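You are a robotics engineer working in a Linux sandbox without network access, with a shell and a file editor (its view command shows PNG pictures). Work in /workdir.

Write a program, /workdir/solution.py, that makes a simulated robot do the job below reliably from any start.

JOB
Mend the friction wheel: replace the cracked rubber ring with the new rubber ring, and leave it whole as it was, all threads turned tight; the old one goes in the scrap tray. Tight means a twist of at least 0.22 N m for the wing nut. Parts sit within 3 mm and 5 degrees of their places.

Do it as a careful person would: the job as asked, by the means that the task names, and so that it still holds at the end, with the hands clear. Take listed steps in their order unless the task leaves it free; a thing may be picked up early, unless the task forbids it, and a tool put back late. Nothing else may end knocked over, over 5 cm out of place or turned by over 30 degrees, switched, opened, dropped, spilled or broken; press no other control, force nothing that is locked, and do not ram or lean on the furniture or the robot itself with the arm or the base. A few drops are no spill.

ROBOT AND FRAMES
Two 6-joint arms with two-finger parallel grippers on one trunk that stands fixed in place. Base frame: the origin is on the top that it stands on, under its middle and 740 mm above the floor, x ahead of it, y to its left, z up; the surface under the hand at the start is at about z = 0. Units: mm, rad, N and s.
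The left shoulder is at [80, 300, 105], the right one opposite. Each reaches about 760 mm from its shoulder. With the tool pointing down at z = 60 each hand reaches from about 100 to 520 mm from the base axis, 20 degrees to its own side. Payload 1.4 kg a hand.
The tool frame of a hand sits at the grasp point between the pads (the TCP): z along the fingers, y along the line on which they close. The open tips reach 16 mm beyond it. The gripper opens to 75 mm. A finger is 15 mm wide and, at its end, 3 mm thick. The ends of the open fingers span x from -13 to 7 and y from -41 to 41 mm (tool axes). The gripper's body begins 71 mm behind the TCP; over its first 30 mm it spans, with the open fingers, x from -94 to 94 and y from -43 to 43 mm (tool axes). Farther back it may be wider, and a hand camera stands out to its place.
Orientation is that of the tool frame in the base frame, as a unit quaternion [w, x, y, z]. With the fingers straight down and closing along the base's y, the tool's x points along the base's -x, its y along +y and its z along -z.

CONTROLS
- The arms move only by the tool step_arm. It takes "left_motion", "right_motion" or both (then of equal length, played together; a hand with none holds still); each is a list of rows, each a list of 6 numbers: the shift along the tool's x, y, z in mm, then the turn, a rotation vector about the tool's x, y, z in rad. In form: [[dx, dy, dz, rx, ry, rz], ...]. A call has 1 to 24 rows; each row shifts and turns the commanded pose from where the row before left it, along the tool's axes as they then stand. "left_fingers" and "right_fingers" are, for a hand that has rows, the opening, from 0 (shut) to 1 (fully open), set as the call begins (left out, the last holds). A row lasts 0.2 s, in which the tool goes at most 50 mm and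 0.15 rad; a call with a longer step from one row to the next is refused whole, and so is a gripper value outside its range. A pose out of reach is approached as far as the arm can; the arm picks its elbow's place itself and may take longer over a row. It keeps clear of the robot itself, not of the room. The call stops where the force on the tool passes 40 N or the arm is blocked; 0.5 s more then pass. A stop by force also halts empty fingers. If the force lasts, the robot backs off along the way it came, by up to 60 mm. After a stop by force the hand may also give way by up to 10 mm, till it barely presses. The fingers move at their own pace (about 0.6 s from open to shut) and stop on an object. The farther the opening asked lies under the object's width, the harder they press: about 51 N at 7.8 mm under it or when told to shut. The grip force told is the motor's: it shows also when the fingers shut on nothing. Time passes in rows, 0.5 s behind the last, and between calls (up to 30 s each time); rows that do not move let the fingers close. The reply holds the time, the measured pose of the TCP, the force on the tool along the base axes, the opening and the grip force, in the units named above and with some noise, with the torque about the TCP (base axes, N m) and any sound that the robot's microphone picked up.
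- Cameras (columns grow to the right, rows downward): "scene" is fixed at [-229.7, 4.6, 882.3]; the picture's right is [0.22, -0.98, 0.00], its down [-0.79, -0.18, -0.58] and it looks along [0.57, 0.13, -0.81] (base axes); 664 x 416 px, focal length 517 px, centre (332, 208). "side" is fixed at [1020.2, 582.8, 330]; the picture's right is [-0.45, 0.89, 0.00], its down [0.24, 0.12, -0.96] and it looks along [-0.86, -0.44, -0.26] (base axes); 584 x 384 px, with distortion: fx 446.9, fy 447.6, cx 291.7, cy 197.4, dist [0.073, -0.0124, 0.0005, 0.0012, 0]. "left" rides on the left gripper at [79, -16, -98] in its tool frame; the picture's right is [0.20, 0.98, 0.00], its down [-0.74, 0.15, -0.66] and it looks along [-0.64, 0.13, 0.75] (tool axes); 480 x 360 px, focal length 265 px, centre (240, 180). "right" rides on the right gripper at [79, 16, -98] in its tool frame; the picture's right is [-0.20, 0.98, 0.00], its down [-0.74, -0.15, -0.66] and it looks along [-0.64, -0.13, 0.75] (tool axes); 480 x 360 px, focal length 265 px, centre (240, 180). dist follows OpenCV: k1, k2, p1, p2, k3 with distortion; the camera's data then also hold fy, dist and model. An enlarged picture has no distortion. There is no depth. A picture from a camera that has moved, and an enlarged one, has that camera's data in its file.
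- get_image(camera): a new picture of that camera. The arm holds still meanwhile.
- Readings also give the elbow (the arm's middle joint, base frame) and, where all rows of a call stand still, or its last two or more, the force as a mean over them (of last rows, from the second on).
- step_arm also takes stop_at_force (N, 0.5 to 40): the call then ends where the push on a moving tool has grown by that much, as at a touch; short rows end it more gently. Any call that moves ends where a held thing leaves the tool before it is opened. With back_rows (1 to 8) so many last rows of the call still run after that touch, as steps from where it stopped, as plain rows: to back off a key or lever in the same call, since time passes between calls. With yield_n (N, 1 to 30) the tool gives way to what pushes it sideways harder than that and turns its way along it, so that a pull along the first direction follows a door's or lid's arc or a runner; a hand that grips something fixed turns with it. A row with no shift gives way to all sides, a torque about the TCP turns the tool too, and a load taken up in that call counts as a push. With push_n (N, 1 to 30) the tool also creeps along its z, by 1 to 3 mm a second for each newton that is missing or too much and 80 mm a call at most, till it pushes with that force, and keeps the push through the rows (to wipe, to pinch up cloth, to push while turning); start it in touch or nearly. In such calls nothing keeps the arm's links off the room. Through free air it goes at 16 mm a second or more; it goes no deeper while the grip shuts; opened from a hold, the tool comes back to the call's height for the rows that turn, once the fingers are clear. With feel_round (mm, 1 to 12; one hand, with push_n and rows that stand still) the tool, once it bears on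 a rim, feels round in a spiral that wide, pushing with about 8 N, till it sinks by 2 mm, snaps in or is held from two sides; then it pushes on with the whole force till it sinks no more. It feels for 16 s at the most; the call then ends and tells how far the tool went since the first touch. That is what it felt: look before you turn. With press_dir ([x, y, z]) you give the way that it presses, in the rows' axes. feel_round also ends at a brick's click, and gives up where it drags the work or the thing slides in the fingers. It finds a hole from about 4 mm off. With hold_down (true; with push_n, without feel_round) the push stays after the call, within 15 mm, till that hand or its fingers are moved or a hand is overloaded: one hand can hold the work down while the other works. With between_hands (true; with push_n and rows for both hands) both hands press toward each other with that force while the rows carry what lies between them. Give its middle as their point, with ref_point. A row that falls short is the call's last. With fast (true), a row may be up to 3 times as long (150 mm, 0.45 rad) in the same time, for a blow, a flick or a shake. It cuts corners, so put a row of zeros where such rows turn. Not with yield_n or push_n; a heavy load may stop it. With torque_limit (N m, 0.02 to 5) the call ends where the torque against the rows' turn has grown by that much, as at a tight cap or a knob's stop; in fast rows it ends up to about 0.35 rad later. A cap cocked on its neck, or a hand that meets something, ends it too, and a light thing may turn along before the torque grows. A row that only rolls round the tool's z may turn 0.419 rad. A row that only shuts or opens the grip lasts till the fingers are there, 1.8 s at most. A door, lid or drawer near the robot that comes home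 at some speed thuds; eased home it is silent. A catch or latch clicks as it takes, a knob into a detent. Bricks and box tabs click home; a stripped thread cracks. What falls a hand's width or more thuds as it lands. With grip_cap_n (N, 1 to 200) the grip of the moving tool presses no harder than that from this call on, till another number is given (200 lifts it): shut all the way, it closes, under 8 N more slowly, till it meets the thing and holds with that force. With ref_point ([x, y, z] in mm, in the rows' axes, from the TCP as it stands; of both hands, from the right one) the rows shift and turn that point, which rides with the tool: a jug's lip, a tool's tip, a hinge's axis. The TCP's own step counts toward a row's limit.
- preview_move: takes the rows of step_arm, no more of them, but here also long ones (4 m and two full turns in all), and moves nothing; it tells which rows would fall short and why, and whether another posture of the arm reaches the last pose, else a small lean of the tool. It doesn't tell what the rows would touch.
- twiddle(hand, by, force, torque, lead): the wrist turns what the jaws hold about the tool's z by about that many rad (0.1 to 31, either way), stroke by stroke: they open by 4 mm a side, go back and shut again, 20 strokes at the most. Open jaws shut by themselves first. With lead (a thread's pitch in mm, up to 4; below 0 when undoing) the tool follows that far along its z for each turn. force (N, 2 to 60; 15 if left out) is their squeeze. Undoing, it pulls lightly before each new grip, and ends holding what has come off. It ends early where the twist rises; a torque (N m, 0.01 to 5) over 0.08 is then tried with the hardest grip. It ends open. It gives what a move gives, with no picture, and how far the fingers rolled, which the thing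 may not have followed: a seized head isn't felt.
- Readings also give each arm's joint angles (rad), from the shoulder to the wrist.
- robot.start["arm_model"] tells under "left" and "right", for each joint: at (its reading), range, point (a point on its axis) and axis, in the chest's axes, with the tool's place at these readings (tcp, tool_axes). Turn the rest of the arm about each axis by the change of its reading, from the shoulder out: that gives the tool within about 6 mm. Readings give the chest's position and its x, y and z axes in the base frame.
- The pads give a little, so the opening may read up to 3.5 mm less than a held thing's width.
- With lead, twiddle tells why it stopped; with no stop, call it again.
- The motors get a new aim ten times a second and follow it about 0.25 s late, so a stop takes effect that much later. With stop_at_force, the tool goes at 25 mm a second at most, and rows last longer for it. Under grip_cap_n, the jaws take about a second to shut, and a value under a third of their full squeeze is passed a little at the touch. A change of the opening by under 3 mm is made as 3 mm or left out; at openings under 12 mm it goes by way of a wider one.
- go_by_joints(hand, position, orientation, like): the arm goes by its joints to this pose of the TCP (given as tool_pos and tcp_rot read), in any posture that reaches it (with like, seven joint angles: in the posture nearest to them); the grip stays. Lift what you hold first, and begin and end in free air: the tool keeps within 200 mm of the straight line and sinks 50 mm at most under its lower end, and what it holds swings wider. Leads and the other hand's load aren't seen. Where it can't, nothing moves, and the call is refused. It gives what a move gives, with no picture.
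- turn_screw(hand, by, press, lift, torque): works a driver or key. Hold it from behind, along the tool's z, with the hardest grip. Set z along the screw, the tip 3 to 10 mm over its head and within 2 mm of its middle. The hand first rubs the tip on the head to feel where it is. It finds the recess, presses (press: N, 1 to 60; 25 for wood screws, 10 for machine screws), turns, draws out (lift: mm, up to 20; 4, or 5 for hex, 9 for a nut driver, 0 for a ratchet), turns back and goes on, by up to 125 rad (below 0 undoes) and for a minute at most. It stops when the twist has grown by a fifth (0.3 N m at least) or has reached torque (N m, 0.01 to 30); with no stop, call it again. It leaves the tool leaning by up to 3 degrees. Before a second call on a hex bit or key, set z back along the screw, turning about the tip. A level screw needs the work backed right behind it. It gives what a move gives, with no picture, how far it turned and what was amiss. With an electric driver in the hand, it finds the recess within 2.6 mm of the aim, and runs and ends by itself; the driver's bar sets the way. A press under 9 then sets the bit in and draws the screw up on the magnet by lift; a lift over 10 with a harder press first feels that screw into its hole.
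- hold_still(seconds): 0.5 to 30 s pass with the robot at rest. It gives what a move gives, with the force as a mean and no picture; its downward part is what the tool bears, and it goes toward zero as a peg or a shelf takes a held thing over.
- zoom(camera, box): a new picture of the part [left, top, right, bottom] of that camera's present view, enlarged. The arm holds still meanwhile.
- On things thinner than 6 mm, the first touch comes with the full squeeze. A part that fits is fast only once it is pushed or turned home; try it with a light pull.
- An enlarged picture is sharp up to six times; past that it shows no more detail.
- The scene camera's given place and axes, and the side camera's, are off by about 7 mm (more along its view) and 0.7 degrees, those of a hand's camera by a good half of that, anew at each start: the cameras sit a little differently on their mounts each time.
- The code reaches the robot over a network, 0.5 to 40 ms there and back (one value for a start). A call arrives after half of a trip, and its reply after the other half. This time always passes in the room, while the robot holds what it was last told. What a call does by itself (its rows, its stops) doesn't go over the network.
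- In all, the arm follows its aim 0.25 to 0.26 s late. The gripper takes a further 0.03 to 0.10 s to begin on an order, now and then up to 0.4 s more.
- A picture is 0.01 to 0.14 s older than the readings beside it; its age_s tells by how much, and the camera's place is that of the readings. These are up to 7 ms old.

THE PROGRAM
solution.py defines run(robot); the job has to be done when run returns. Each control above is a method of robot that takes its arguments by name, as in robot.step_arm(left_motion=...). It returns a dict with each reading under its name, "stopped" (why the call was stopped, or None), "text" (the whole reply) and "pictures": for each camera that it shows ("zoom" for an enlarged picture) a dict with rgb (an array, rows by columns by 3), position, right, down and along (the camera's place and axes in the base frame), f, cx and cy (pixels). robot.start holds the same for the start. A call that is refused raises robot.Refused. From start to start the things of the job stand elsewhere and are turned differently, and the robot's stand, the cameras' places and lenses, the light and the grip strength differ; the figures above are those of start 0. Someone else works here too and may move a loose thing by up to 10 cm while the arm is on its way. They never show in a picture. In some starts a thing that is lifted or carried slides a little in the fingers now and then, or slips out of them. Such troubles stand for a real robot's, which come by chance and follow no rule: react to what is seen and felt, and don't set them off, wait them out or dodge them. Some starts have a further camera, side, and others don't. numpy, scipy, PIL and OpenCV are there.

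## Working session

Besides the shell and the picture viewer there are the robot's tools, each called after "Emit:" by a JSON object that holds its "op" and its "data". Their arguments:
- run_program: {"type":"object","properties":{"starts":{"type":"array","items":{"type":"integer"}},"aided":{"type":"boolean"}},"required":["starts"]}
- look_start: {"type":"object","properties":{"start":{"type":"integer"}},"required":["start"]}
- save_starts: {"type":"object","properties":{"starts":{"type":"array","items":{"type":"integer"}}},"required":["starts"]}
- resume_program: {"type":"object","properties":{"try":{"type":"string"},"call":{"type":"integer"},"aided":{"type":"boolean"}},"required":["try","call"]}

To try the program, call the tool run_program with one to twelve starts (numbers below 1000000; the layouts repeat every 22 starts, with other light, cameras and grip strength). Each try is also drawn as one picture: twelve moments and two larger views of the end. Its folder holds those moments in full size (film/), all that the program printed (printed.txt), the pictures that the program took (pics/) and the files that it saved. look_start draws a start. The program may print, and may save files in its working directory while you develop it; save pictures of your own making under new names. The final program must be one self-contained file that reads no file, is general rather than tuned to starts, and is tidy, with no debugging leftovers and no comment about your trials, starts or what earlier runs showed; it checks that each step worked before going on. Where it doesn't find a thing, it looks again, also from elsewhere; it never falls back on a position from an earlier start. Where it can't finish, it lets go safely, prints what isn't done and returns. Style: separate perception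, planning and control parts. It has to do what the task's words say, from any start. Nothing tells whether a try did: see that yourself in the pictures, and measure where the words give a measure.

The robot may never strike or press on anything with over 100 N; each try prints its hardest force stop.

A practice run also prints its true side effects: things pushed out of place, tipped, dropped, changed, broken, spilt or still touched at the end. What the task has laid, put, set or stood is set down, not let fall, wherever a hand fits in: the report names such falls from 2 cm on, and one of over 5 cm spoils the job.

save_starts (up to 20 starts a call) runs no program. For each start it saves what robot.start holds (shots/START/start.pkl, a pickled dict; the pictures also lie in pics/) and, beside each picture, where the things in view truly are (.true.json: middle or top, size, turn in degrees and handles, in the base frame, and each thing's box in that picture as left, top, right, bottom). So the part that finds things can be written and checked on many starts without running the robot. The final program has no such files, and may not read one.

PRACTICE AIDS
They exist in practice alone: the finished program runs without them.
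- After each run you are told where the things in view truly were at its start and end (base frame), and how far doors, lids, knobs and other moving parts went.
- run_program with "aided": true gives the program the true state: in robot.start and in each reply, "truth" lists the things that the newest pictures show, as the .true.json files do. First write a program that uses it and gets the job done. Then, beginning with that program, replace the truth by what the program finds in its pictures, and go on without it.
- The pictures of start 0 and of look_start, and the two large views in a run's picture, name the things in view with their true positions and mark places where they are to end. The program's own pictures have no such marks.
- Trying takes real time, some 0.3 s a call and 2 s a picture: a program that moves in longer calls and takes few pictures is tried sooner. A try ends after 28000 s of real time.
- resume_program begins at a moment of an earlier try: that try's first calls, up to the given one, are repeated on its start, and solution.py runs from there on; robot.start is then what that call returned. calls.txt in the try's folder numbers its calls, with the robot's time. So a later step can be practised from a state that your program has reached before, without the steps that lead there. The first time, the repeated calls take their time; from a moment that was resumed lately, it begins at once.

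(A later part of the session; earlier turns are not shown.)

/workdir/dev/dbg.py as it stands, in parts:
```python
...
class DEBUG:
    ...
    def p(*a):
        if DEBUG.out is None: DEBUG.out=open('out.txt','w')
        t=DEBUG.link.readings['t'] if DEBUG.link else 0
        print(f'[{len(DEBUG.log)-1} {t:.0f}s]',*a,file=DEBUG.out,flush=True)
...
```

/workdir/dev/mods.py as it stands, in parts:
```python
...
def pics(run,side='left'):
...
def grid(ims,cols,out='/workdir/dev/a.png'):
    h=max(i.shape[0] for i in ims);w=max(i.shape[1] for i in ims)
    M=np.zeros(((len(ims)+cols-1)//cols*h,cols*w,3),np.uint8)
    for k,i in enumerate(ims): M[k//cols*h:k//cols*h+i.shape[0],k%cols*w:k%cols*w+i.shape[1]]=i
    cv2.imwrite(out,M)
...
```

```bash
cd /workdir && cat src/p2*.py; cat dev/dbg.py dev/tail.py dev/b.py dev/mods.py dev/lg.py
```

```text
# --------------------------------------------------------------------------------------
# Planning: the arm's kinematics
# --------------------------------------------------------------------------------------

JOINTS = [0, 1, 3, 4, 5, 6]
ELBOW, LEAST_BEND = 2, 0.3


class Kinematics:
    """Where an arm's six joints put its tool, and how to set them for a pose."""

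    def __init__(self, model, chest):
        self.axes = np.array(model["axis"])[JOINTS] @ chest[:3, :3].T
        self.axes /= np.linalg.norm(self.axes, axis=1, keepdims=True)
        self.points = apply(chest, np.array(model["point"])[JOINTS])
        self.rest, self.limits = np.array(model["at"])[JOINTS], np.array(model["range"])[JOINTS]
        self.limits[ELBOW, 0] = LEAST_BEND
        self.tool = chest @ frame(orthonormal(np.array(model["tool_axes"]).T), model["tcp"])
        self.shoulder = at_height(self.points[0], 0)

    def azimuth(self, point):
        return np.arctan2(point[1] - self.shoulder[1], point[0] - self.shoulder[0])

    def forward_with_slopes(self, angles):
        pose, axes, points = np.eye(4), [], []
        for axis, point, angle in zip(self.axes, self.points, angles - self.rest):
            axes.append(pose[:3, :3] @ axis)
            points.append(apply(pose, point))
            rotation = turn(axis * angle)
            pose = pose @ frame(rotation, point - rotation @ point)
        pose = pose @ self.tool
        return pose, np.c_[np.cross(axes, pose[:3, 3] - points), axes].T

    def forward(self, angles):
        return self.forward_with_slopes(angles)[0]

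    def inverse(self, target, angles=None):
        """The angles for a pose, whatever their limits; None beyond the arm's length."""
        if angles is None:
            azimuth = self.azimuth(target[:3, 3])
            angles = self.rest + np.array([azimuth, 0, 0, 0, 0, wrap(heading_of(target) - azimuth)]) * self.axes[:, 2]
        weights = np.array([1, 1, 1, 200, 200, 200.0])
        for _ in range(30):
            pose, slopes = self.forward_with_slopes(angles)
            error = weights * np.r_[target[:3, 3] - pose[:3, 3], cv2.Rodrigues(target[:3, :3] @ pose[:3, :3].T)[0][:, 0]]
            if np.linalg.norm(error) < 0.01:
                return angles
            slopes = weights[:, None] * slopes
            change = np.linalg.solve(slopes.T @ slopes + 4 * np.eye(6), slopes.T @ error)
            angles = angles + change * min(1, 0.4 / np.abs(change).max())
        return None

    def allows(self, angles, margin):
        return angles is not None and np.all(np.abs(angles - self.limits.mean(1)) < np.ptp(self.limits, axis=1) / 2 - margin)

    def leaning(self, target, lean):
        """This pose with its fingers leaning away from the shoulder."""
        axis = direction(self.azimuth(target[:3, 3]) - np.pi / 2)
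        return frame(turn(lean * axis) @ target[:3, :3], target[:3, 3])


def straight_path(kinematics, start, target, pivot, pace, swing):
    """Tool poses that take a point of the tool along a straight line and keep the wrist within its range."""
    ends = np.array([apply(start, pivot), apply(target, pivot)])
    rolls = [wrap(heading_of(pose) - kinematics.azimuth(end)) for pose, end in zip((start, target), ends)]
    leans = [spin(-heading_of(pose)) @ pose for pose in (start, target)]
    tilt = to_step(invert(leans[0]) @ leans[1])[3:]

    def pose_at(part):
        point = ends[0] + part * (ends[1] - ends[0])
        heading = kinematics.azimuth(point) + rolls[0] + part * (rolls[1] - rolls[0])
        rotation = turn([0, 0, heading]) @ leans[0][:3, :3] @ turn(part * tilt)
        return frame(rotation, point - rotation @ pivot)

    samples = [pose_at(part) for part in np.linspace(0, 1, 9)]
    steps = np.array([to_step(invert(first) @ second) for first, second in zip(samples, samples[1:])])
    longest = max(np.linalg.norm(steps[:, :3], axis=1).max() / pace, np.linalg.norm(steps[:, 3:], axis=1).max() / swing)
    count = max(1, int(np.ceil(8 * longest - 0.01)))
    return [pose_at(part / count) for part in range(1, count + 1)]


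def joint_rows(kinematics, start, target):
    """The rows from one set of angles to another, so many that only the last joint moves fast."""
    count = max(1, int(np.ceil(np.abs(target - start)[:-1].max() / 0.13)))
    poses = [kinematics.forward(angles) for angles in np.linspace(start, target, count + 1)]
    steps = np.array([to_step(invert(first) @ second) for first, second in zip(poses, poses[1:])])
    return np.where(np.abs(steps) < [0.02] * 3 + [1e-4] * 3, 0.0, steps).tolist()


def viewpoint(kinematics, place, height=220.0):
    """A tool pose in easy reach whose camera, at up to this height, sees a place clear of the fingers."""
    azimuth, distance = kinematics.azimuth(place), np.clip(apart(place, kinematics.shoulder), 180, 800)
    for height in np.arange(height, 190, -20):
        for lean in np.arange(0, 0.7, 0.05):
            tool = tool_down([0, 0, 0], azimuth, lean)
            eye = kinematics.shoulder + (distance - height * np.tan(0.5 + lean)) * direction(azimuth) + [0, 0, height]
            tool = shift(*(eye - apply(tool, [79, 0, -98]))) @ tool
            angles = kinematics.inverse(tool) if (tool[:3, 3] - kinematics.shoulder) @ direction(azimuth) > 120 else None
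            if kinematics.allows(angles, 0.05) and angles[ELBOW] > 0.8:
                return tool
    return tool


def lookouts(kinematics):
    """Tool poses near the shoulder that between them look over the arm's part of the table."""
    inwards = -np.sign(kinematics.shoulder[1])
    return [tool_down(kinematics.shoulder + 200 * direction(inwards * azimuth) + [0, 0, 170], inwards * (azimuth + roll), 0.15)
            for azimuth, roll in ((-0.1, -0.8), (0.0, 0.0), (0.6, 0.0), (0.8, 0.5))]


# --------------------------------------------------------------------------------------
# Planning: room on the table, and grasps
# --------------------------------------------------------------------------------------

NUTS = ["nut 1", "nut 2", "nut 3"]
RADII = {"wheel": RING_R, "old ring": RING_R, "new ring": RING_R, "plate": PLATE_R, **dict.fromkeys(NUTS, WING_R)}
HAND_POINTS, HAND_R = np.array([(55, 0, -85), (-55, 0, -85), (-45, 0, -200)]), 50.0
MAST_R = 50.0
GRIP_HEIGHT = TIP + 3


class Table:
    """The known things, and the cells of the grid that are seen to hold nothing tall."""

    def __init__(self, shoulders):
        self.things = {}
        self.low = np.any([apart(GRID, shoulder) < 150 for shoulder in shoulders], 0)

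    def note(self, picture):
        self.low |= from_above(picture, "table", 0)

    def place(self, name, pose):
        self.things[name] = pose
        self.low |= self.distance(name, GRID) < 25

    def position(self, name):
        return self.things[name][:3, 3]

    def distance(self, name, points):
        if name == "tray":
            return np.abs(apply(invert(self.things[name]), points)[..., :2]).max(-1) - TRAY_HALF
        return apart(points, self.position(name)) - RADII[name]

    def room(self, points, but):
        """How far these points are from the known things."""
        return np.min([self.distance(name, points) for name in self.things if name not in but], 0)

    def clearance(self, ignored):
        """For each cell, how far it is from any unseen patch that is wider than so many cells."""
        low = cv2.morphologyEx(self.low.astype(np.uint8), cv2.MORPH_CLOSE, np.ones((ignored, ignored), np.uint8))
        return np.minimum(CELL * cv2.distanceTransform(low, cv2.DIST_L2, 5), apart(GRID, [0, 0]) - MAST_R)

    def headroom(self):
        return self.clearance(15)

    def parking_place(self, name, near, shoulders, reach):
        """The free place for a thing that lies nearest to a point and within reach of these shoulders."""
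        room, footing, headroom = self.room(GRID, [name]) - RADII[name], self.clearance(7) - RADII[name], self.headroom()
        distances = np.array([apart(GRID, shoulder) for shoulder in shoulders])
        for squeeze in (0, 10, 20):
            free = (room > 37 - squeeze) & (footing > 30 - squeeze) & (headroom > 125 - squeeze)
            free &= (distances.min(0) > 205 - squeeze) & (distances.max(0) < reach + squeeze)
            if free.any():
                return GRID[free][apart(GRID[free], near).argmin()]
        return None


def cells(points):
    indices = np.round((np.asarray(points) - GRID[0, 0])[..., :2] / CELL).astype(int)
    return tuple(np.clip(indices, 0, np.array(GRID.shape[:2]) - 1).T)


def grip_from_above(part, heading, height=GRIP_HEIGHT):
    """The tool pose that is square on a nut or on the plate's hub."""
    return facing(part, heading) @ tool_down([0, 0, height], 0.0)


def ring_in_hand(lean, side):
    """A ring's pose in the tool's frame when its wall is gripped on this side."""
    tool = tool_down(np.zeros(3), 0.0, lean)
    return invert(shift(*([0, side * RING_WALL_R, RING_H / 2 + 1] - 10 * tool[:3, 2])) @ tool)


Choice = namedtuple("Choice", "cost pose")


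def best_ring_turn(arm, table, name, place, held):
    """Of the turns of a held ring at a place, the reachable one that leaves the hand the most room."""
    headroom, wheel, choices = table.headroom(), table.things["wheel"], []
    beneath = [other for other in ("wheel", "tray") if other in table.things and table.distance(other, place[:3, 3]) < -40]
    for roll in np.radians(np.arange(-90, 91, 10)):
        pose = facing(place, arm.azimuth(place[:3, 3]) + roll)
        tool = pose @ invert(held)
        if "wheel" in beneath and apart(apply(wheel, STUDS), apply(tool, [0, 0, 10])).min() < 42:
            continue
        fingers = apply(tool, [(x, y, z) for y in (-20, 20) for x, z in ((0, 14), (-30, -20))])
        crowding = np.clip(25 - table.room(fingers, [name] + beneath), 0, None).max() if "wheel" not in beneath else 0
        overhead = np.clip(HAND_R + 50 - headroom[cells(apply(tool, HAND_POINTS))], 0, None).mean()
        choices.append(Choice(10 * abs(roll) + 4 * crowding + overhead, pose))
    for choice in sorted(choices, key=lambda choice: choice.cost):
        if all(arm.solve(shift(z=rise) @ choice.pose @ invert(held), margin=0.03) is not None for rise in (45, -8)):
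            return choice
    return Choice(np.inf, None)


def plan_ring_move(arm, table, name, source, target):
    """The grasp that suits both places best, with the ring's turn at the source; None if there is none."""
    best_cost, best = np.inf, None
    for lean in (0.0, 0.15, 0.3, 0.45, 0.55, 0.65, 0.72):
        for side in (-1, 1):
            held = ring_in_hand(lean, side)
            if 40 * lean < best_cost:
                pick, put = (best_ring_turn(arm, table, name, place, held) for place in (source, target))
                if 40 * lean + pick.cost + put.cost < best_cost:
                    best_cost, best = 40 * lean + pick.cost + put.cost, (held, pick.pose)
                    DEBUG.plan = (lean, side, round(pick.cost), round(put.cost))  # dev
    return best
import pickle as _pk, time as _tm, traceback as _tb
np.set_printoptions(precision=1,suppress=True,linewidth=200)
class DEBUG:
    log=[];notes=[];fit=None;out=None;link=None;plan=None;CK=None;stop=None;only=None
    NAMES={'plate':'clamp plate','wheel':'clamp plate','old ring':'cracked rubber ring','new ring':'new rubber ring','tray':'scrap tray'}
    @staticmethod
    def p(*a):
        if DEBUG.out is None: DEBUG.out=open('out.txt','w')
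        t=DEBUG.link.readings['t'] if DEBUG.link else 0
        print(f'[{len(DEBUG.log)-1} {t:.0f}s]',*a,file=DEBUG.out,flush=True)
    @staticmethod
    def things(name):
        for _,_,r in DEBUG.log[::-1]:
            if r.get('truth'): return [([int(v) for v in t['centre']],t['yaw'],t['tilt']) for t in r['truth'] if t['name']==name]
        return []
    @staticmethod
    def truth(name): return DEBUG.things(DEBUG.NAMES[name])
    @staticmethod
    def nut(arm):
        n=DEBUG.things('wing nut')
        return min(n,key=lambda t:np.linalg.norm(np.array(t[0])-arm.position)) if n else None
    @staticmethod
    def desc(T): return None if T is None else f'{T[:3,3]} yaw %.0f tilt %.1f'%tuple(np.degrees([yaw_of(T),tilt_of(T)]))
    @staticmethod
    def state(arm,tag,ref=np.zeros(3),name='nut',quiet=False):
        DEBUG.p(('  ~' if quiet else '')+tag,'STOP' if arm.link.readings['stopped'] else '','o',arm.opening,'F',arm.force,'T',arm.twist,'p',arm.position-ref,'h %.0f'%np.degrees(wrap(heading_of(arm.pose)-arm.azimuth(arm.position))),DEBUG.nut(arm) if name.startswith('nut') else DEBUG.truth(name))
    @staticmethod
    def extra():
        return [l for l in DEBUG.link.readings['text'].split('\n') if not (l.split(':')[0].startswith(('left_','right_','chest')) or l.startswith('t:') or 'joints allow' in l)]
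    @staticmethod
    def save():
        _pk.dump(DEBUG.log,open('log.pkl','wb'));_pk.dump(DEBUG.notes,open('notes.pkl','wb'))
    @staticmethod
    def dump(job):
        arm=lambda a:{k:v for k,v in a.__dict__.items() if k not in('link','kinematics')}|{'kin':dict(a.kinematics.__dict__)}
        return dict(arm=arm(job.arm),helper=arm(job.helper),table=dict(job.table.__dict__),rest={k:v for k,v in job.__dict__.items() if k not in('arm','helper','table','link','first_scene')})
    @staticmethod
    def begin(job,steps):
        DEBUG.link=job.link
        if DEBUG.CK: steps=[s for s in job.steps()][-DEBUG.CK['left']:]
        return steps
    @staticmethod
    def step(job,steps):
        DEBUG.p('=====',steps[0][0],'(ck %d)'%len(steps))
        _pk.dump(DEBUG.dump(job)|{'left':len(steps)},open('ck_%d.pkl'%len(steps),'wb'))
        if DEBUG.stop and steps[0][0].startswith(DEBUG.stop): raise SystemExit

_run=run
def run(robot):
    t=_tm.time();DEBUG.log.append(('start',{},robot.start))
    if DEBUG.CK:
        import base64,zlib
        ck=DEBUG.CK=_pk.loads(zlib.decompress(base64.b64decode(DEBUG.CK)))
        def init(job,robot):
            job.link=Link(robot);job.link.call('hold_still',seconds=0.5);job.__dict__.update(ck['rest'])
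            job.table=Table.__new__(Table);job.table.__dict__.update(ck['table'])
            for k in('arm','helper'):
                a=Arm.__new__(Arm);kin=Kinematics.__new__(Kinematics);kin.__dict__.update(ck[k].pop('kin'));a.__dict__.update(ck[k]);a.kinematics=kin;a.link=job.link;setattr(job,k,a)
            job.first_scene=job.scene()
        Job.__init__=init
    try: _run(robot)
    except SystemExit: pass
    except Exception: DEBUG.p('CRASH',_tb.format_exc())
    finally: DEBUG.p('real',_tm.time()-t);DEBUG.save()
#!/usr/bin/env python3
# b.py [ck=path] [stop=prefix] [patch=file] | final
import sys,zlib,base64,py_compile
a=dict(x.split('=',1) if '=' in x else (x,'') for x in sys.argv[1:])
R=lambda f:open('/workdir/'+f).read()
parts=[R(f'src/p{k}.py') for k in range(5)]
if 'final' in a:
    import re
    s='\n'.join(parts)
    s=''.join(l for l in s.splitlines(True) if not l.rstrip().endswith('# dev'))
    s=re.sub(r'\n{4,}','\n\n\n',s)
else:
    s=parts[0]+R('dev/dbg.py')+''.join(parts[1:])+R('dev/tail.py')
    if 'ck' in a: s+='DEBUG.CK=%r\n'%base64.b64encode(zlib.compress(open(a['ck'],'rb').read())).decode()
    if 'stop' in a: s+='DEBUG.stop=%r\n'%a['stop']
    if 'patch' in a: s+=R(a['patch'])
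open('/workdir/solution.py','w').write(s);py_compile.compile('/workdir/solution.py',doraise=True)
import pickle,sys,json,glob,os
import numpy as np
exec(open("/workdir/dev/dbg.py").read())
for f in sorted(glob.glob('/workdir/src/p*.py')): exec(compile(open(f).read(),f,'exec'))
np.set_printoptions(precision=2,suppress=True,linewidth=200)
def pics(run,side='left'):
    L=pickle.load(open(f'/workdir/runs/{run}/log.pkl','rb'));N=pickle.load(open(f'/workdir/runs/{run}/notes.pkl','rb'))
    out=[]
    for n in N:
        i,pose,tool,op=n[:4]
        bal=n[4] if len(n)>4 else colour_balance(pickle.load(open('/workdir/shots/14/start.pkl','rb'))['pictures']['left']['rgb'])
        raw=list(L[i][2]['pictures'].values())[0]
        p=Picture(raw,bal,pose,tool,op);p.index=i;p.truth=L[i][2].get('truth');out.append(p)
    return out
def ck(run,name): return pickle.load(open(f'/workdir/runs/{run}/ck_{name}.pkl','rb'))[1]
def draw(p,items,scale=2):
    im=cv2.resize(p.rgb[...,::-1],None,fx=scale,fy=scale,interpolation=cv2.INTER_CUBIC)
    for pts,col in items:
        pts=np.asarray(pts,float);uv=(p.project(pts) if pts.shape[-1]==3 else pts)
        for u in np.clip((uv.reshape(-1,2)+.5)*scale-.5,-99,9999): cv2.circle(im,(int(u[0]*8),int(u[1]*8)),8,col,-1,cv2.LINE_AA,3)
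    return im
def drawfit(scale=2):
    p,pose,os_=DEBUG.fit
    return draw(p,[(apply(pose,o.points),(0,0,255)) for o in os_],scale)
def grid(ims,cols,out='/workdir/dev/a.png'):
    h=max(i.shape[0] for i in ims);w=max(i.shape[1] for i in ims)
    M=np.zeros(((len(ims)+cols-1)//cols*h,cols*w,3),np.uint8)
    for k,i in enumerate(ims): M[k//cols*h:k//cols*h+i.shape[0],k%cols*w:k%cols*w+i.shape[1]]=i
    cv2.imwrite(out,M)
def shot(s):
    S=pickle.load(open(f'/workdir/shots/{s}/start.pkl','rb'))
    T={t['name']:t for c in glob.glob(f'/workdir/shots/{s}/pics/*.true.json') for t in json.load(open(c))['things']}
    return S,T
import sys,pickle,numpy as np
from scipy.spatial.transform import Rotation as R
np.set_printoptions(precision=1,suppress=True,linewidth=220)
L=pickle.load(open(f'/workdir/runs/{sys.argv[1]}/log.pkl','rb'))
side=sys.argv[4] if len(sys.argv)>4 else 'left'
for i in range(int(sys.argv[2]),min(len(L),int(sys.argv[3])+1)):
    c,a,r=L[i]
    if side+'_tool_pos' not in r: print(i,c);continue
    w,x,y,z=r[side+'_tcp_rot'];M=R.from_quat([x,y,z,w]).as_matrix()
    rows=a.get(side+'_motion',[])
    p=np.array(r[side+'_tool_pos'])
    nuts=[t for t in r.get('truth',[]) if t['name']=='wing nut']
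    n=min(nuts,key=lambda t:np.linalg.norm(np.array(t['centre'])-p)) if nuts else None
    print(i,c[:8],len(rows),{k:v for k,v in a.items() if 'motion' not in k and k not in('camera','box')},'t%.1f'%r['t'],p,'h%.0f'%np.degrees(np.arctan2(-M[0,1],M[1,1])),'o',r[side+'_opening'],'F',r[side+'_contact_force'],'T',r[side+'_wrist_torque'][2],(r.get('stopped') or '')[:40],n and (n['centre'],n['yaw'],n['tilt']))
```

```bash
cd /workdir && for s in 1 9; do echo "#### $s"; grep -v '  ~' runs/018_start$s/out.txt | sed -n '/take off the clamp/,$p' | cut -c1-220; done
```

```text
#### 1
[176 394s] ===== take off the clamp plate (ck 11)
[183 404s] plate up  o 25.7 F [-0.3 -0.2 -3. ] T -0.02 p [342.5 234.9  90.2] h 0 [([335, 232, 79], -135.0, 0)]
[184 404s] refit [-0.6  0.1  1.2  0.5  0.3 -0.1]
[194 414s] park plate gap 0.6  o 25.7 F [-0.7  1.1  4.7] T -0.03 p [290.3 409.7  20.4] h -0 [([283, 409, 10], -96.0, 0)]
[198 419s] locate plate 0.83 [287.  411.3  -1.1] yaw 24 tilt 1.0 [([282, 410, 10], -96.0, 0)]
[198 419s] ===== lay the cracked ring in the scrap tray (ck 10)
[200 420s] locate tray 0.93 [475.7 500.5  -0.8] yaw 25 tilt 0.5 [([473, 499, 15], -155.0, 0)]
[200 420s] plan old ring (0.15, 1, 2, 0) roll -10
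[202 425s] close [339.5 236.1  32.2] yaw -23 tilt 0.7 [([332, 233, 38], -135.0, 0)]
[206 430s] ring up  o 16.4 F [-0.1  0.1 -2.5] T -0.04 p [364.3 298.6  80.3] h -23 [([333, 233, 68], -135.0, 1)]
[209 435s] refit [ 1.2 -0.1  0.4 -0.3  0.2  0. ]
[209 435s] tray None [([473, 499, 15], -155.0, 0)]
[212 440s] locate tray 0.72 [476.  498.6  -0.6] yaw 25 tilt 0.5 [([473, 499, 15], -155.0, 0)]
[214 444s] refit None
[229 455s] put old ring gap 4.9  o 74.9 F [0.3 0.7 5.2] T -0.04 p [444.7 558.3  26.3] h -8 [([470, 496, 12], -86.0, 0)]
[231 458s] ===== seat the new ring (ck 9)
[235 467s] locate new ring 0.69 [155.7  81.4   2.9] yaw -0 tilt 0.8 [([145, 78, 8], -43.0, 0)]
[235 467s] plan new ring (0.0, 1, 0, 2) roll 0
[237 469s] close [156.1  80.1   3.6] yaw -66 tilt 0.6 [([145, 78, 8], -43.0, 0)]
[240 473s] ring up  o 16.4 F [-0.1  0.5 -1.9] T 0.05 p [218.7 107.5  51.2] h -16 [([148, 74, 38], -41.0, 1)]
[243 478s] refit [ 3.1 -0.1  0.8 -0.8  0.1 -0. ]
[261 491s] put new ring gap 1.2  o 16.4 F [ 2.2 -0.8  9. ] T 0.0 p [364.5 299.6  49.5] h -22 [([333, 233, 38], 3.0, 0)]
[266 496s] seated [-0.5  1.4  1.1  0.  -0.  -0. ] [([333, 233, 38], 3.0, 0)]
[266 496s] ===== put the clamp plate back (ck 8)
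[268 498s] locate plate 0.78 [288.4 410.7  -2.2] yaw 24 tilt 1.0 [([282, 410, 10], -96.0, 0)]
[275 507s] plate up  o 25.0 F [-1.  -0.3 -3.6] T -0.01 p [292.4 411.9  91.2] h -0 [([285, 411, 79], -88.0, 1)]
[278 510s] refit [-1.9  0.3  0.6 -0.6 -0.5  8. ]
[290 520s] plate gap 1.4  o 25.0 F [ 2.2 -0.1  4.3] T 0.03 p [342.9 234.4  68.1] h -9 [([332, 233, 57], -135.0, 0)]
[291 521s] ===== screw nut 1 back on (ck 7)
[294 525s] locate nut 1 [282.5  37.7   9. ] yaw 108 tilt 0.0 ([273, 33, 10], 108.0, 0)
[296 527s] close [283.1  36.2   6.7] yaw 108 tilt 0.0 ([273, 33, 10], 108.0, 0)
[303 539s] refit [ 2.2 -0.8 -2.2  0.  -0.7 -0. ]
[306 541s] stud [-1.  -0.8  0. ]
[308 542s] stud [-0.5 -1.8  0. ]
[314 547s] nut gap -3.7  o 15.2 F [-1.   1.4  7.3] T 0.0 p [ 1.  -1.5 -4. ] h 110 ([321, 277, 66], -74.0, 0)
[317 554s] pull 0.5  o 15.2 F [-1.3  0.8 -7.8] T 0.05 p [-0.5  3.8 -3.6] h -90 ([321, 277, 65], 88.0, 0)
[347 648s] tight at 48.7  o 14.4 F [-1.  -0.6 -2.3] T 0.6 p [329.6 279.6  66.6] h 54 ([321, 277, 58], -108.0, 0)
[348 650s] ===== screw nut 2 back on (ck 6)
[348 650s] CRASH Traceback (most recent call last):
  File "solution.py", line 1655, in run
    try: _run(robot)
  File "solution.py", line 1631, in run
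    DEBUG.step(job, steps)  # dev
  File "solution.py", line 170, in step
    _pk.dump(DEBUG.dump(job)|{'left':len(steps)},open('ck_%d.pkl'%len(steps),'wb'))
_pickle.PicklingError: Can't pickle <class '<run_path>.Wrench'>: import of module '<run_path>' failed

[348 650s] real 1000.9266452789307
#### 9
[182 416s] ===== take off the clamp plate (ck 11)
[188 426s] plate up  o 25.8 F [-1.9  0.4 -4.4] T -0.01 p [441.4 201.2  91.5] h -0 [([441, 198, 80], -135.0, 0)]
[189 426s] refit [ 0.2 -0.4  0.6  0.4  0.1  0. ]
[199 436s] park plate gap -0.2  o 25.8 F [ 1.7 -0.6  4.8] T -0.05 p [410.  380.8  20.4] h 0 [([410, 378, 10], -107.0, 0)]
[203 441s] locate plate 0.77 [408.9 381.6  -2.4] yaw 14 tilt 0.8 [([410, 378, 10], -107.0, 0)]
[203 441s] ===== lay the cracked ring in the scrap tray (ck 10)
[205 443s] locate tray 0.95 [676.5 307.7   0.8] yaw 46 tilt 0.7 [([681, 305, 15], -134.0, 0)]
[205 443s] plan old ring (0.65, -1, 2, 2) roll 10
[207 451s] close [439.7 200.2  30.9] yaw -5 tilt 0.4 [([438, 198, 38], -135.0, 0)]
[211 456s] ring up  o 16.3 F [ 0.5 -0.1 -1.2] T 0.01 p [424.6 135.2  71.7] h 20 [([432, 199, 62], -134.0, 2)]
[214 462s] refit [-1.1 -0.9 -0.1  0.3  0.1 -0. ]
[214 462s] tray [703.7 296.3  -6.4] yaw 46 tilt 1.2 [([681, 305, 15], -134.0, 0)]
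[217 468s] locate tray 0.74 [676.6 311.3  -0. ] yaw 46 tilt 0.5 [([681, 305, 15], -134.0, 0)]
[219 472s] refit None
[231 482s] put old ring gap 12.4  o 74.8 F [ 2.6 -0.6  0.2] T 0.0 p [666.1 245.3  33.9] h -4 [([669, 301, 12], -138.0, 0)]
[233 485s] ===== seat the new ring (ck 9)
[236 490s] locate new ring 0.50 [280.3 239.6  -1.6] yaw 0 tilt 0.3 [([281, 237, 8], 50.0, 0)]
[236 490s] plan new ring (0.0, 1, 0, 2) roll -0
[238 493s] close [280.8 240.1  -0.8] yaw -15 tilt 0.4 [([281, 237, 8], 50.0, 0)]
[245 500s] ring up  o 16.7 F [ 0.   0.1 -1.9] T -0.02 p [298.9 305.3  50.5] h -17 [([285, 237, 41], 53.0, 1)]
[248 505s] refit [ 4.4 -0.5  0.4 -0.8 -0.2 -0. ]
[262 516s] put new ring gap 1.3  o 16.7 F [ 3.4 -0.3  4.1] T 0.06 p [465.1 264.6  50.1] h -20 [([439, 198, 39], 44.0, 0)]
[266 520s] seated [-0.5  1.3  0.7  0.  -0.   0. ] [([439, 198, 38], 44.0, 0)]
[266 520s] ===== put the clamp plate back (ck 8)
[268 523s] locate plate 0.76 [410.1 380.   -2.6] yaw 13 tilt 0.6 [([410, 378, 10], -107.0, 0)]
[276 532s] TEXT ['stopped in row 5 (left hand): the held thing left the tool; the commanded pose is now the measured one'] 0.0
[276 532s] SLIP plate [410.4 380.7  71.3] yaw 13 tilt 1.4 [([413, 376, 10], -101.0, 0)]
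[276 532s] MISSED the plate slipped out of the fingers
[279 535s] locate plate 0.78 [412.  379.   -2.3] yaw 20 tilt 0.6 [([413, 376, 10], -101.0, 0)]
[285 543s] TEXT ['stopped in row 5 (left hand): the held thing left the tool; the commanded pose is now the measured one'] 0.0
[285 543s] SLIP plate [412.6 377.   73.6] yaw 20 tilt 1.6 [([415, 379, 10], -100.0, 0)]
[285 543s] MISSED the plate slipped out of the fingers
[287 544s] locate plate 0.77 [414.6 380.3  -2.2] yaw 20 tilt 0.6 [([415, 379, 10], -100.0, 0)]
[294 553s] plate up  o 24.8 F [ 0.5  0.3 -3. ] T 0.01 p [415.4 381.9  86.5] h -0 [([416, 380, 75], -100.0, 1)]
[297 557s] refit [ 0.2  0.2 -2.7 -0.5 -0.6 -0.2]
[304 562s] plate gap 2.1  o 24.8 F [ 4.1 -1.7  1.3] T 0.01 p [441.4 200.4  71.7] h -8 [([439, 197, 57], -135.0, 1)]
[305 564s] ===== screw nut 1 back on (ck 7)
[308 568s] locate nut 1 [333.2 121.4   2.5] yaw 126 tilt 0.0 ([332, 118, 10], 126.0, 0)
[310 569s] close [333.4 120.4   2.3] yaw 126 tilt 0.0 ([332, 118, 10], 126.0, 0)
[319 583s] refit [ 0.7 -1.  -0.6  0.   0.1  0. ]
[321 584s] stud [-0.2  0.2  0. ]
[322 584s] stud [-0.2  0.2  0. ]
[330 591s] nut gap -3.8  o 15.3 F [-0.3  0.1  8.4] T 0.03 p [ 0.1 -1.1 -5.5] h 110 ([427, 241, 66], -79.0, 0)
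[333 598s] pull 0.9  o 15.3 F [-1.3  0.1 -3.9] T 0.03 p [ 0.3  1.  -4.5] h -90 ([427, 241, 65], 83.0, 0)
[368 701s] tight at 48.7  o 13.9 F [-3.8 -0.3 -0.9] T 0.53 p [426.8 243.1  67.9] h 45 ([427, 241, 58], -121.0, 0)
[369 702s] ===== screw nut 2 back on (ck 6)
[369 702s] CRASH Traceback (most recent call last):
  File "solution.py", line 1655, in run
    try: _run(robot)
  File "solution.py", line 1631, in run
    DEBUG.step(job, steps)  # dev
  File "solution.py", line 170, in step
    _pk.dump(DEBUG.dump(job)|{'left':len(steps)},open('ck_%d.pkl'%len(steps),'wb'))
_pickle.PicklingError: Can't pickle <class '<run_path>.Wrench'>: import of module '<run_path>' failed

[369 702s] real 1109.8809876441956
```

```bash
cd /workdir && ls runs/018_start9 | head -30; python dev/lg.py 018_start9 268 296 | cut -c1-220; cat runs/018_start9/printed.txt | tail -20
```

```text
calls.txt
ck_10.pkl
ck_11.pkl
ck_12.pkl
ck_13.pkl
ck_14.pkl
ck_15.pkl
ck_16.pkl
ck_17.pkl
ck_18.pkl
ck_6.pkl
ck_7.pkl
ck_8.pkl
ck_9.pkl
film
film.png
log.pkl
notes.pkl
out.txt
pics
printed.txt
solution.py
268 get_image
269 step_arm 7 {'left_fingers': 0.6} t524.9 [410.6 377.4  47.7] h14 o 44.5 F [-0.6, 0.0, 0.6] T 0.01  ([332.0, 118.0, 10.0], 126.0, 0)
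270 get_image
271 step_arm 4 {} t526.5 [410.6 377.8  22.1] h14 o 44.5 F [-0.4, -0.4, 1.0] T 0.02  ([332.0, 118.0, 10.0], 126.0, 0)
272 step_arm 1 {} t527.3 [410.4 376.6  19.6] h14 o 44.5 F [-0.3, 0.0, 1.3] T 0.03  ([332.0, 118.0, 10.0], 126.0, 0)
273 step_arm 1 {} t528.1 [410.4 377.1  19.7] h14 o 44.5 F [1.7, 0.5, 0.5] T -0.01  ([332.0, 118.0, 10.0], 126.0, 0)
274 step_arm 3 {'left_fingers': 0.0} t529.5 [410.1 377.4  19.4] h14 o 25.5 F [0.0, 0.4, 0.4] T -0.03  ([332.0, 118.0, 10.0], 126.0, 0)
275 step_arm 5 {} t531.1 [409.7 377.5  35.1] h14 o 25.5 F [-0.3, -0.1, -3.5] T 0.01  ([332.0, 118.0, 10.0], 126.0, 0)
276 step_arm 5 {} t532.5 [410.7 377.9  91.2] h14 o 0.0 F [0.3, -1.2, -0.1] T -0.01 stopped in row 5 (left hand): the held t ([332.0, 118.0, 10.0], 126.0, 0)
277 step_arm 2 {} t533.5 [409.7 378.   96.1] h14 o 0.0 F [0.6, 0.1, -0.3] T 0.0  ([332.0, 118.0, 10.0], 126.0, 0)
278 step_arm 3 {'left_fingers': 1.0} t534.7 [372.  368.9 122.6] h14 o 74.8 F [-0.2, -0.2, 0.5] T 0.03  ([332.0, 118.0, 10.0], 126.0, 0)
279 get_image
280 step_arm 7 {'left_fingers': 0.6} t536.9 [411.4 376.5  47.4] h14 o 44.5 F [0.0, 0.1, 0.7] T 0.0  ([332.0, 118.0, 10.0], 126.0, 0)
281 get_image
282 step_arm 4 {} t538.4 [413.4 375.5  20.8] h14 o 44.5 F [0.3, 0.3, 0.4] T -0.01  ([332.0, 118.0, 10.0], 126.0, 0)
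283 step_arm 3 {'left_fingers': 0.0} t539.8 [413.6 375.3  20.8] h14 o 24.8 F [-1.5, 1.4, -0.2] T -0.01  ([332.0, 118.0, 10.0], 126.0, 0)
284 step_arm 5 {} t541.3 [413.1 375.3  38.8] h14 o 24.8 F [-0.7, -0.1, -3.0] T 0.01  ([332.0, 118.0, 10.0], 126.0, 0)
285 step_arm 5 {} t542.7 [413.6 374.5  95. ] h14 o 0.0 F [0.0, 0.1, -1.3] T -0.01 stopped in row 5 (left hand): the held t ([332.0, 118.0, 10.0], 126.0, 0)
286 step_arm 3 {'left_fingers': 1.0} t543.9 [373.3 366.  119.7] h14 o 75.1 F [1.7, 0.8, 0.5] T -0.01  ([332.0, 118.0, 10.0], 126.0, 0)
287 get_image
288 step_arm 7 {'left_fingers': 0.6} t546.2 [414.7 376.4  47.3] h14 o 44.9 F [-1.6, -0.7, -0.1] T -0.03  ([332.0, 118.0, 10.0], 126.0, 0)
289 get_image
290 step_arm 4 {} t547.8 [415.5 380.   21.9] h14 o 44.9 F [1.0, 0.0, -0.6] T 0.04  ([332.0, 118.0, 10.0], 126.0, 0)
291 step_arm 1 {} t548.6 [414.4 379.5  20. ] h14 o 44.9 F [0.0, 0.1, 0.0] T 0.02  ([332.0, 118.0, 10.0], 126.0, 0)
292 step_arm 3 {'left_fingers': 0.0} t550.0 [414.7 379.2  19.8] h14 o 24.8 F [-0.9, -0.8, 0.1] T 0.0  ([332.0, 118.0, 10.0], 126.0, 0)
293 step_arm 5 {} t551.5 [414.1 379.   36.3] h14 o 24.8 F [-1.2, 0.3, -3.9] T 0.0  ([332.0, 118.0, 10.0], 126.0, 0)
294 step_arm 5 {} t553.1 [415.4 379.   85.7] h14 o 24.8 F [0.5, 0.3, -3.0] T 0.01  ([332.0, 118.0, 10.0], 126.0, 0)
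295 step_arm 2 {} t554.0 [415.  379.3  94.5] h14 o 24.8 F [-0.4, 0.8, -3.3] T 0.0  ([332.0, 118.0, 10.0], 126.0, 0)
296 step_arm 10 {} t556.6 [437.9 197.5  91.6] h-21 o 24.8 F [0.9, -0.5, -3.2] T 0.04  ([332.0, 118.0, 10.0], 126.0, 0)
```

```bash
cd /workdir && for s in 3 4 6 20; do echo "#### $s"; grep -v '  ~' runs/018_start$s/out.txt | sed -n '/lay the cracked/,/screw nut 2/p' | cut -c1-200; done
```

```text
#### 3
[244 506s] ===== lay the cracked ring in the scrap tray (ck 10)
[246 509s] locate tray 0.96 [583.4 399.6   0.4] yaw 35 tilt 0.3 [([589, 397, 15], -145.0, 0)]
[246 509s] plan old ring (0.3, 1, 2, 3) roll -10
[248 513s] close [365.5 200.   31.6] yaw -28 tilt 0.8 [([368, 198, 38], -135.0, 0)]
[252 519s] ring up  o 16.1 F [-0.4  0.2 -2.1] T 0.0 p [393.9 261.8  78.6] h -22 [([367, 198, 65], -135.0, 1)]
[255 524s] refit [ 1.   0.4 -0.3 -0.8  0.2  0. ]
[255 524s] tray None [([589, 397, 15], -145.0, 0)]
[258 529s] locate tray 0.75 [583.7 398.2   0.3] yaw 35 tilt 0.3 [([589, 397, 15], -145.0, 0)]
[260 534s] refit None
[275 545s] put old ring gap 0.5  o 75.0 F [-4.1 -0.8  3.2] T -0.06 p [545.3 454.2  24.8] h 13 [([585, 396, 12], -77.0, 0)]
[277 548s] ===== seat the new ring (ck 9)
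[281 556s] locate new ring 0.73 [209.1   9.2   3.2] yaw -0 tilt 0.5 [([208, 6, 8], 120.0, 0)]
[281 556s] plan new ring (0.0, 1, 0, 2) roll 0
[283 558s] close [209.6   8.2   3.6] yaw -63 tilt 0.4 [([208, 6, 8], 120.0, 0)]
[286 563s] ring up  o 16.2 F [-0.8 -0.3 -1.4] T 0.03 p [270.   38.2  49.5] h -12 [([210, 1, 34], 123.0, 0)]
[289 567s] refit [ 4.1 -0.7  0.2 -0.4 -0.  -0. ]
[306 580s] put new ring gap 0.9  o 16.2 F [ 2.9 -1.5  4.5] T 0.02 p [396.1 261.7  50.8] h -22 [([368, 198, 38], 157.0, 0)]
[311 585s] seated [ 0.1  0.7  1.1  0.  -0.   0. ] [([368, 198, 38], 157.0, 0)]
[311 585s] ===== put the clamp plate back (ck 8)
[313 588s] locate plate 0.78 [339.5 380.6  -2.7] yaw 24 tilt 0.7 [([343, 379, 10], -97.0, 0)]
[320 596s] plate up  o 24.9 F [-0.4 -0.6 -3.3] T 0.0 p [342.  380.6  88.9] h 0 [([345, 380, 78], -97.0, 0)]
[323 600s] refit [-0.4 -0.1  0.4 -0.1  0.1 -0.1]
[331 606s] plate gap 0.6  o 24.8 F [ 3.  -2.7  5. ] T 0.0 p [367.8 200.6  67.5] h -4 [([368, 198, 56], -135.0, 0)]
[332 608s] ===== screw nut 1 back on (ck 7)
[335 612s] locate nut 1 [232.5 190.9   1.6] yaw 126 tilt 0.0 ([234, 189, 10], 126.0, 0)
[337 614s] close [233.1 190.9   1.1] yaw 126 tilt 0.0 ([234, 189, 10], 126.0, 0)
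[344 626s] refit [ 1.5 -0.1 -2.  -0.  -0.3 -0. ]
[347 627s] stud [ 0.6 -0.4  0. ]
[349 628s] stud [ 1.1 -1.4  0. ]
[358 636s] nut gap -4.8  o 15.3 F [-1.1  1.5 10.8] T -0.02 p [-0.6 -0.9 -4.6] h 111 ([356, 241, 66], -79.0, 0)
[361 643s] pull 0.4  o 15.3 F [-1.5  1.8 -8.1] T 0.04 p [-1.   2.5 -4. ] h -90 ([356, 241, 65], 81.0, 0)
[391 739s] tight at 48.7  o 14.4 F [-4.6  0.8 -2.4] T 0.56 p [353.8 242.9  66.9] h 59 ([356, 241, 58], -110.0, 0)
[392 741s] ===== screw nut 2 back on (ck 6)
#### 4
[203 445s] ===== lay the cracked ring in the scrap tray (ck 10)
[205 447s] locate tray 0.96 [665.9 445.   -1.1] yaw 29 tilt 0.5 [([661, 441, 15], -151.0, 0)]
[205 447s] plan old ring (0.65, -1, 2, 2) roll 10
[207 456s] close [447.4 199.9  31.1] yaw -4 tilt 0.5 [([438, 198, 38], -135.0, 0)]
[211 462s] ring up  o 16.5 F [ 1.8 -1.4 -1.7] T -0.01 p [432.3 134.   72.1] h 20 [([432, 199, 62], -133.0, 2)]
[214 468s] refit [-1.5 -1.   1.1  1.4 -0.7 -0. ]
[214 468s] tray None [([661, 441, 15], -151.0, 0)]
[217 474s] locate tray 0.75 [665.8 445.9  -2. ] yaw 29 tilt 0.5 [([661, 441, 15], -151.0, 0)]
[219 479s] refit None
[234 491s] put old ring gap 7.6  o 74.6 F [3.9 1.3 3.7] T 0.02 p [657.4 379.7  26.6] h -14 [([651, 437, 12], -125.0, 0)]
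[236 494s] ===== seat the new ring (ck 9)
[239 500s] locate new ring 0.70 [209.7  60.7   0.6] yaw -0 tilt 0.5 [([200, 57, 8], -154.0, 0)]
[239 500s] plan new ring (0.15, 1, 0, 2) roll -0
[241 503s] close [211.3  59.5   0.2] yaw -58 tilt 0.5 [([200, 57, 8], -154.0, 0)]
[245 508s] ring up  o 16.2 F [ 0.1 -0.5 -1.6] T -0.03 p [267.4  98.2  46.9] h -14 [([200, 56, 38], -152.0, 1)]
[248 513s] refit [ 3.4  0.2  1.6 -0.6  0.1 -0. ]
[264 526s] put new ring gap 1.9  o 16.2 F [ 2.4 -0.5  2.7] T 0.02 p [472.8 263.8  49.4] h -19 [([439, 197, 39], -118.0, 1)]
[269 531s] seated [-0.5  1.1  1.   0.  -0.   0. ] [([439, 197, 38], -118.0, 0)]
[269 531s] ===== put the clamp plate back (ck 8)
[271 533s] locate plate 0.78 [398.9 375.1  -2.6] yaw 20 tilt 0.8 [([392, 373, 10], -100.0, 0)]
[278 542s] plate up  o 24.8 F [-0.2 -0.5 -3. ] T 0.03 p [401.1 375.6  86.3] h -0 [([394, 374, 75], -100.0, 1)]
[281 545s] refit [ 0.1  0.1  0.9 -0.2 -0.1 -0.4]
[289 552s] plate gap 2.5  o 24.8 F [ 5.4 -0.2  1.9] T -0.03 p [448.5 200.6  68.7] h -8 [([438, 198, 57], -135.0, 1)]
[290 553s] ===== screw nut 1 back on (ck 7)
[293 557s] locate nut 1 [333.8 270.4   1.8] yaw 153 tilt 0.0 ([327, 268, 10], 153.0, 0)
[295 559s] close [333.8 270.1   1.4] yaw 150 tilt 0.0 ([327, 268, 10], 153.0, 0)
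[304 572s] refit [ 2.8 -0.5 -2.6 -0.   0.   0. ]
[307 574s] stud [-1.2 -2.2  0. ]
[310 575s] stud [-1.  -1.4  0. ]
[319 583s] nut gap -4.1  o 15.2 F [-0.5  0.9  4.9] T 0.03 p [ 0.5 -3.7 -3.6] h 111 ([427, 241, 66], -75.0, 0)
[322 590s] pull 0.6  o 14.9 F [-1.1 -0.2 -4. ] T -0.03 p [ 0.9  3.9 -2.5] h -90 ([427, 241, 65], 86.0, 0)
[355 690s] tight at 48.7  o 14.5 F [-3.7 -1.  -0.3] T 0.59 p [435.1 243.3  66.9] h 55 ([427, 241, 58], -111.0, 0)
[356 691s] ===== screw nut 2 back on (ck 6)
#### 6
[239 503s] ===== lay the cracked ring in the scrap tray (ck 10)
[241 505s] locate tray 0.96 [609.2 403.4  -2. ] yaw 20 tilt 0.1 [([613, 403, 15], -160.0, 0)]
[241 505s] plan old ring (0.45, -1, 2, 0) roll 10
[243 511s] close [436.3 198.7  31.1] yaw -5 tilt 0.4 [([438, 198, 38], -135.0, 0)]
[247 517s] ring up  o 16.5 F [-0.6  0.2 -2.1] T 0.0 p [424.5 132.8  72.7] h 20 [([436, 199, 63], -134.0, 1)]
[250 523s] refit [-2.8 -0.6  0.8  0.2 -0.  -0. ]
[250 523s] tray [615.2 408.8   3.6] yaw 20 tilt 0.3 [([613, 403, 15], -160.0, 0)]
[263 533s] put old ring gap 6.5  o 16.5 F [3.  0.3 1.6] T 0.0 p [620.4 337.5  24.9] h 7 [([613, 402, 12], -119.0, 0)]
[265 536s] ===== seat the new ring (ck 9)
[267 542s] locate new ring 0.69 [204.3  12.1   2. ] yaw -0 tilt 0.6 [([205, 11, 8], 13.0, 0)]
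[267 542s] plan new ring (0.0, 1, 0, 2) roll 0
[269 544s] close [205.1  11.9   2.1] yaw -63 tilt 0.4 [([205, 11, 8], 13.0, 0)]
[272 549s] ring up  o 15.1 F [-0.8  1.5 -2.3] T 0.01 p [266.3  43.9  46.9] h -12 [([207, 8, 34], 15.0, 1)]
[275 554s] refit [ 2.2 -0.1 -3.6 -0.9  1.5  0. ]
[290 566s] put new ring gap 0.9  o 14.5 F [ 2.3 -0.1  3.3] T 0.01 p [462.  262.2  54.7] h -20 [([440, 198, 38], 55.0, 0)]
[294 570s] seated [-1.4  0.9  0.7  0.  -0.   0. ] [([439, 198, 38], 55.0, 0)]
[294 570s] ===== put the clamp plate back (ck 8)
[296 573s] locate plate 0.78 [389.7 376.8  -3.2] yaw 14 tilt 0.6 [([394, 375, 10], -107.0, 0)]
[304 583s] plate up  o 24.9 F [ 0.3  0.7 -3.7] T -0.02 p [391.8 375.9  87.9] h 1 [([398, 376, 77], -100.0, 1)]
[307 586s] refit [ 0.1 -0.2  0.4 -0.2 -0.2  6.5]
[317 594s] plate gap 0.9  o 24.9 F [ 2.8 -0.6  0.5] T -0.01 p [435.5 200.3  67.9] h -7 [([438, 198, 56], -135.0, 0)]
[318 596s] ===== screw nut 1 back on (ck 7)
[321 601s] locate nut 1 [302.4 229.9   2.7] yaw 141 tilt 0.0 ([308, 229, 10], 142.0, 0)
[323 603s] close [303.8 231.1   0.8] yaw 141 tilt 0.0 ([308, 229, 10], 142.0, 0)
[330 614s] refit [ 2.5 -0.6 -2.1 -0.  -0.3 -0. ]
[333 616s] stud [-0.2 -1.1  0. ]
[336 618s] stud [-0.  -1.3  0. ]
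[345 626s] nut gap -3.2  o 14.8 F [-1.   0.   4.8] T 0.06 p [-0.  -1.8 -2.9] h 110 ([427, 241, 66], -75.0, 0)
[348 633s] pull 0.6  o 14.5 F [-2.6  2.2 -7.9] T -0.03 p [-0.5  2.8 -1.4] h -90 ([427, 241, 65], 89.0, 0)
[391 746s] tight at 48.6  o 13.6 F [-3.8  1.3 -0.5] T 0.67 p [423.7 242.9  69.5] h 38 ([427, 241, 58], -129.0, 0)
[392 747s] ===== screw nut 2 back on (ck 6)
#### 20
[261 513s] ===== lay the cracked ring in the scrap tray (ck 10)
[263 515s] locate tray 0.95 [509.4 391.   -1.5] yaw 17 tilt 0.1 [([518, 392, 15], -162.0, 0)]
[263 515s] plan old ring (0.0, 1, 0, 5) roll 0
[265 519s] close [360.9 125.4  31. ] yaw -30 tilt 0.2 [([368, 127, 38], -135.0, 0)]
[272 526s] ring up  o 15.1 F [-0.9 -0.1 -1.4] T -0.03 p [395.9 182.7  78.5] h -11 [([373, 124, 68], -132.0, 0)]
[275 532s] refit [ 0.9  0.3  1.7  0.2  1.3 -0. ]
[275 532s] tray None [([518, 392, 15], -162.0, 0)]
[278 536s] locate tray 0.72 [510.3 388.   -1.1] yaw 17 tilt 0.2 [([518, 392, 15], -162.0, 0)]
[280 541s] refit None
[287 546s] put old ring gap 30.5  o 74.7 F [3.8 0.7 6.9] T 0.0 p [473.3 444.6  48.6] h 11 [([518, 397, 12], -60.0, 0)]
[287 546s] MISSED the old ring didn't go down into its place
[290 550s] refit None
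[290 550s] tray None [([518, 392, 15], -162.0, 0)]
[293 554s] locate tray 0.72 [510.9 389.2  -1.4] yaw 17 tilt 0.1 [([518, 392, 15], -162.0, 0)]
[295 559s] refit None
[302 564s] put old ring gap 31.3  o 74.7 F [2.5 0.1 5.7] T 0.0 p [473.7 445.4  48.9] h 11 [([518, 397, 12], -60.0, 0)]
[302 564s] MISSED the old ring didn't go down into its place
[305 568s] refit None
[305 568s] tray None [([518, 392, 15], -162.0, 0)]
[308 572s] locate tray 0.72 [509.5 388.6  -1.8] yaw 17 tilt 0.2 [([518, 392, 15], -162.0, 0)]
[310 577s] refit None
[317 582s] put old ring gap 31.9  o 74.8 F [ 2.2 -0.1  3. ] T -0.06 p [471.8 444.6  49.4] h 12 [([518, 397, 12], -60.0, 0)]
[317 582s] MISSED the old ring didn't go down into its place
[320 586s] refit None
[320 586s] tray None [([518, 392, 15], -162.0, 0)]
[323 590s] locate tray 0.72 [510.  388.2  -1.8] yaw 17 tilt 0.1 [([518, 392, 15], -162.0, 0)]
[325 595s] refit None
[330 599s] put old ring gap 31.9  o 74.7 F [3.6 0.  5.1] T -0.01 p [473.  444.2  49.1] h 11 [([518, 397, 12], -60.0, 0)]
[330 599s] MISSED the old ring didn't go down into its place
[333 602s] refit None
[333 602s] tray None [([518, 392, 15], -162.0, 0)]
[336 607s] locate tray 0.72 [509.3 389.3  -1.7] yaw 17 tilt 0.1 [([518, 392, 15], -162.0, 0)]
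[338 611s] refit None
[352 622s] put old ring gap 4.9  o 74.8 F [3.2 1.7 5.5] T -0.03 p [472.8 446.2  22.3] h 11 [([518, 397, 12], -60.0, 0)]
[354 625s] ===== seat the new ring (ck 9)
[357 631s] locate new ring 0.67 [206.1  -7.    1.9] yaw -0 tilt 0.5 [([212, -6, 8], 142.0, 0)]
[357 631s] plan new ring (0.0, 1, 0, 0) roll 0
[359 634s] close [207.2  -6.9   2.5] yaw -65 tilt 0.3 [([212, -6, 8], 142.0, 0)]
[363 639s] ring up  o 16.8 F [ 2.1 -2.4 -1. ] T -0.04 p [268.8  21.1  47.4] h -12 [([216, -10, 35], 144.0, 0)]
[366 643s] refit [ 3.6  0.3  0.3 -0.3 -0.1 -0. ]
[383 656s] put new ring gap 0.6  o 16.8 F [ 2.7 -1.3  4.5] T 0.01 p [392.1 186.1  48.4] h -11 [([368, 127, 38], 179.0, 0)]
[388 661s] seated [ 0.1  0.6  0.6  0.  -0.   0. ] [([368, 127, 38], 179.0, 0)]
[388 661s] ===== put the clamp plate back (ck 8)
[390 663s] locate plate 0.78 [286.3 291.1  -3.4] yaw 12 tilt 0.5 [([294, 292, 10], -108.0, 0)]
[400 674s] plate up  o 25.6 F [-0.2 -1.4 -3.1] T 0.0 p [288.4 288.8  93.8] h 0 [([296, 291, 84], -108.0, 0)]
[403 678s] refit [-0.1 -0.6  0.5 -0.1 -0.5 -0.5]
[415 687s] plate gap 0.2  o 25.5 F [ 2.4 -0.4  4.2] T 0.08 p [362.7 124.   66.7] h 2 [([368, 127, 56], -135.0, 0)]
[416 688s] ===== screw nut 1 back on (ck 7)
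[419 693s] locate nut 1 [232.8 171.2   4. ] yaw 120 tilt 0.0 ([243, 172, 10], -58.0, 0)
[421 694s] close [234.3 171.8   2.5] yaw 120 tilt 0.0 ([243, 172, 10], -58.0, 0)
[430 708s] refit [ 1.9  0.4 -3.5 -0.   0.1  0. ]
[432 709s] stud [-1.6 -1.6  0. ]
[435 710s] stud [-1.4 -1.5  0. ]
[444 718s] nut gap -3.1  o 14.1 F [0.  1.4 6.2] T 0.0 p [-0.  -1.2 -0.5] h 110 ([356, 171, 66], 91.0, 0)
[447 725s] pull 1.0  o 13.8 F [-0.9  2.9 -6.7] T 0.0 p [0.5 3.1 0.7] h -90 ([356, 171, 65], -105.0, 0)
[478 820s] tight at 48.7  o 14.4 F [-0.2 -1.9  0.3] T 0.54 p [348.7 168.   66.1] h 60 ([356, 171, 58], 58.0, 0)
[479 822s] ===== screw nut 2 back on (ck 6)
```

```bash
cd /workdir && cat > dev/t_a.py <<'E'
exec(open('/workdir/dev/mods.py').read())
ims=[]
for run,idx in (('018_start9',(203,205,207,214,217,266)),('018_start1',(202,209,212))):
    P={p.index:p for p in pics(run)}
    for i in idx: ims.append(P[i].rgb[...,::-1])
grid(ims,3)
E
python dev/t_a.py
```

```text
(no output)
```

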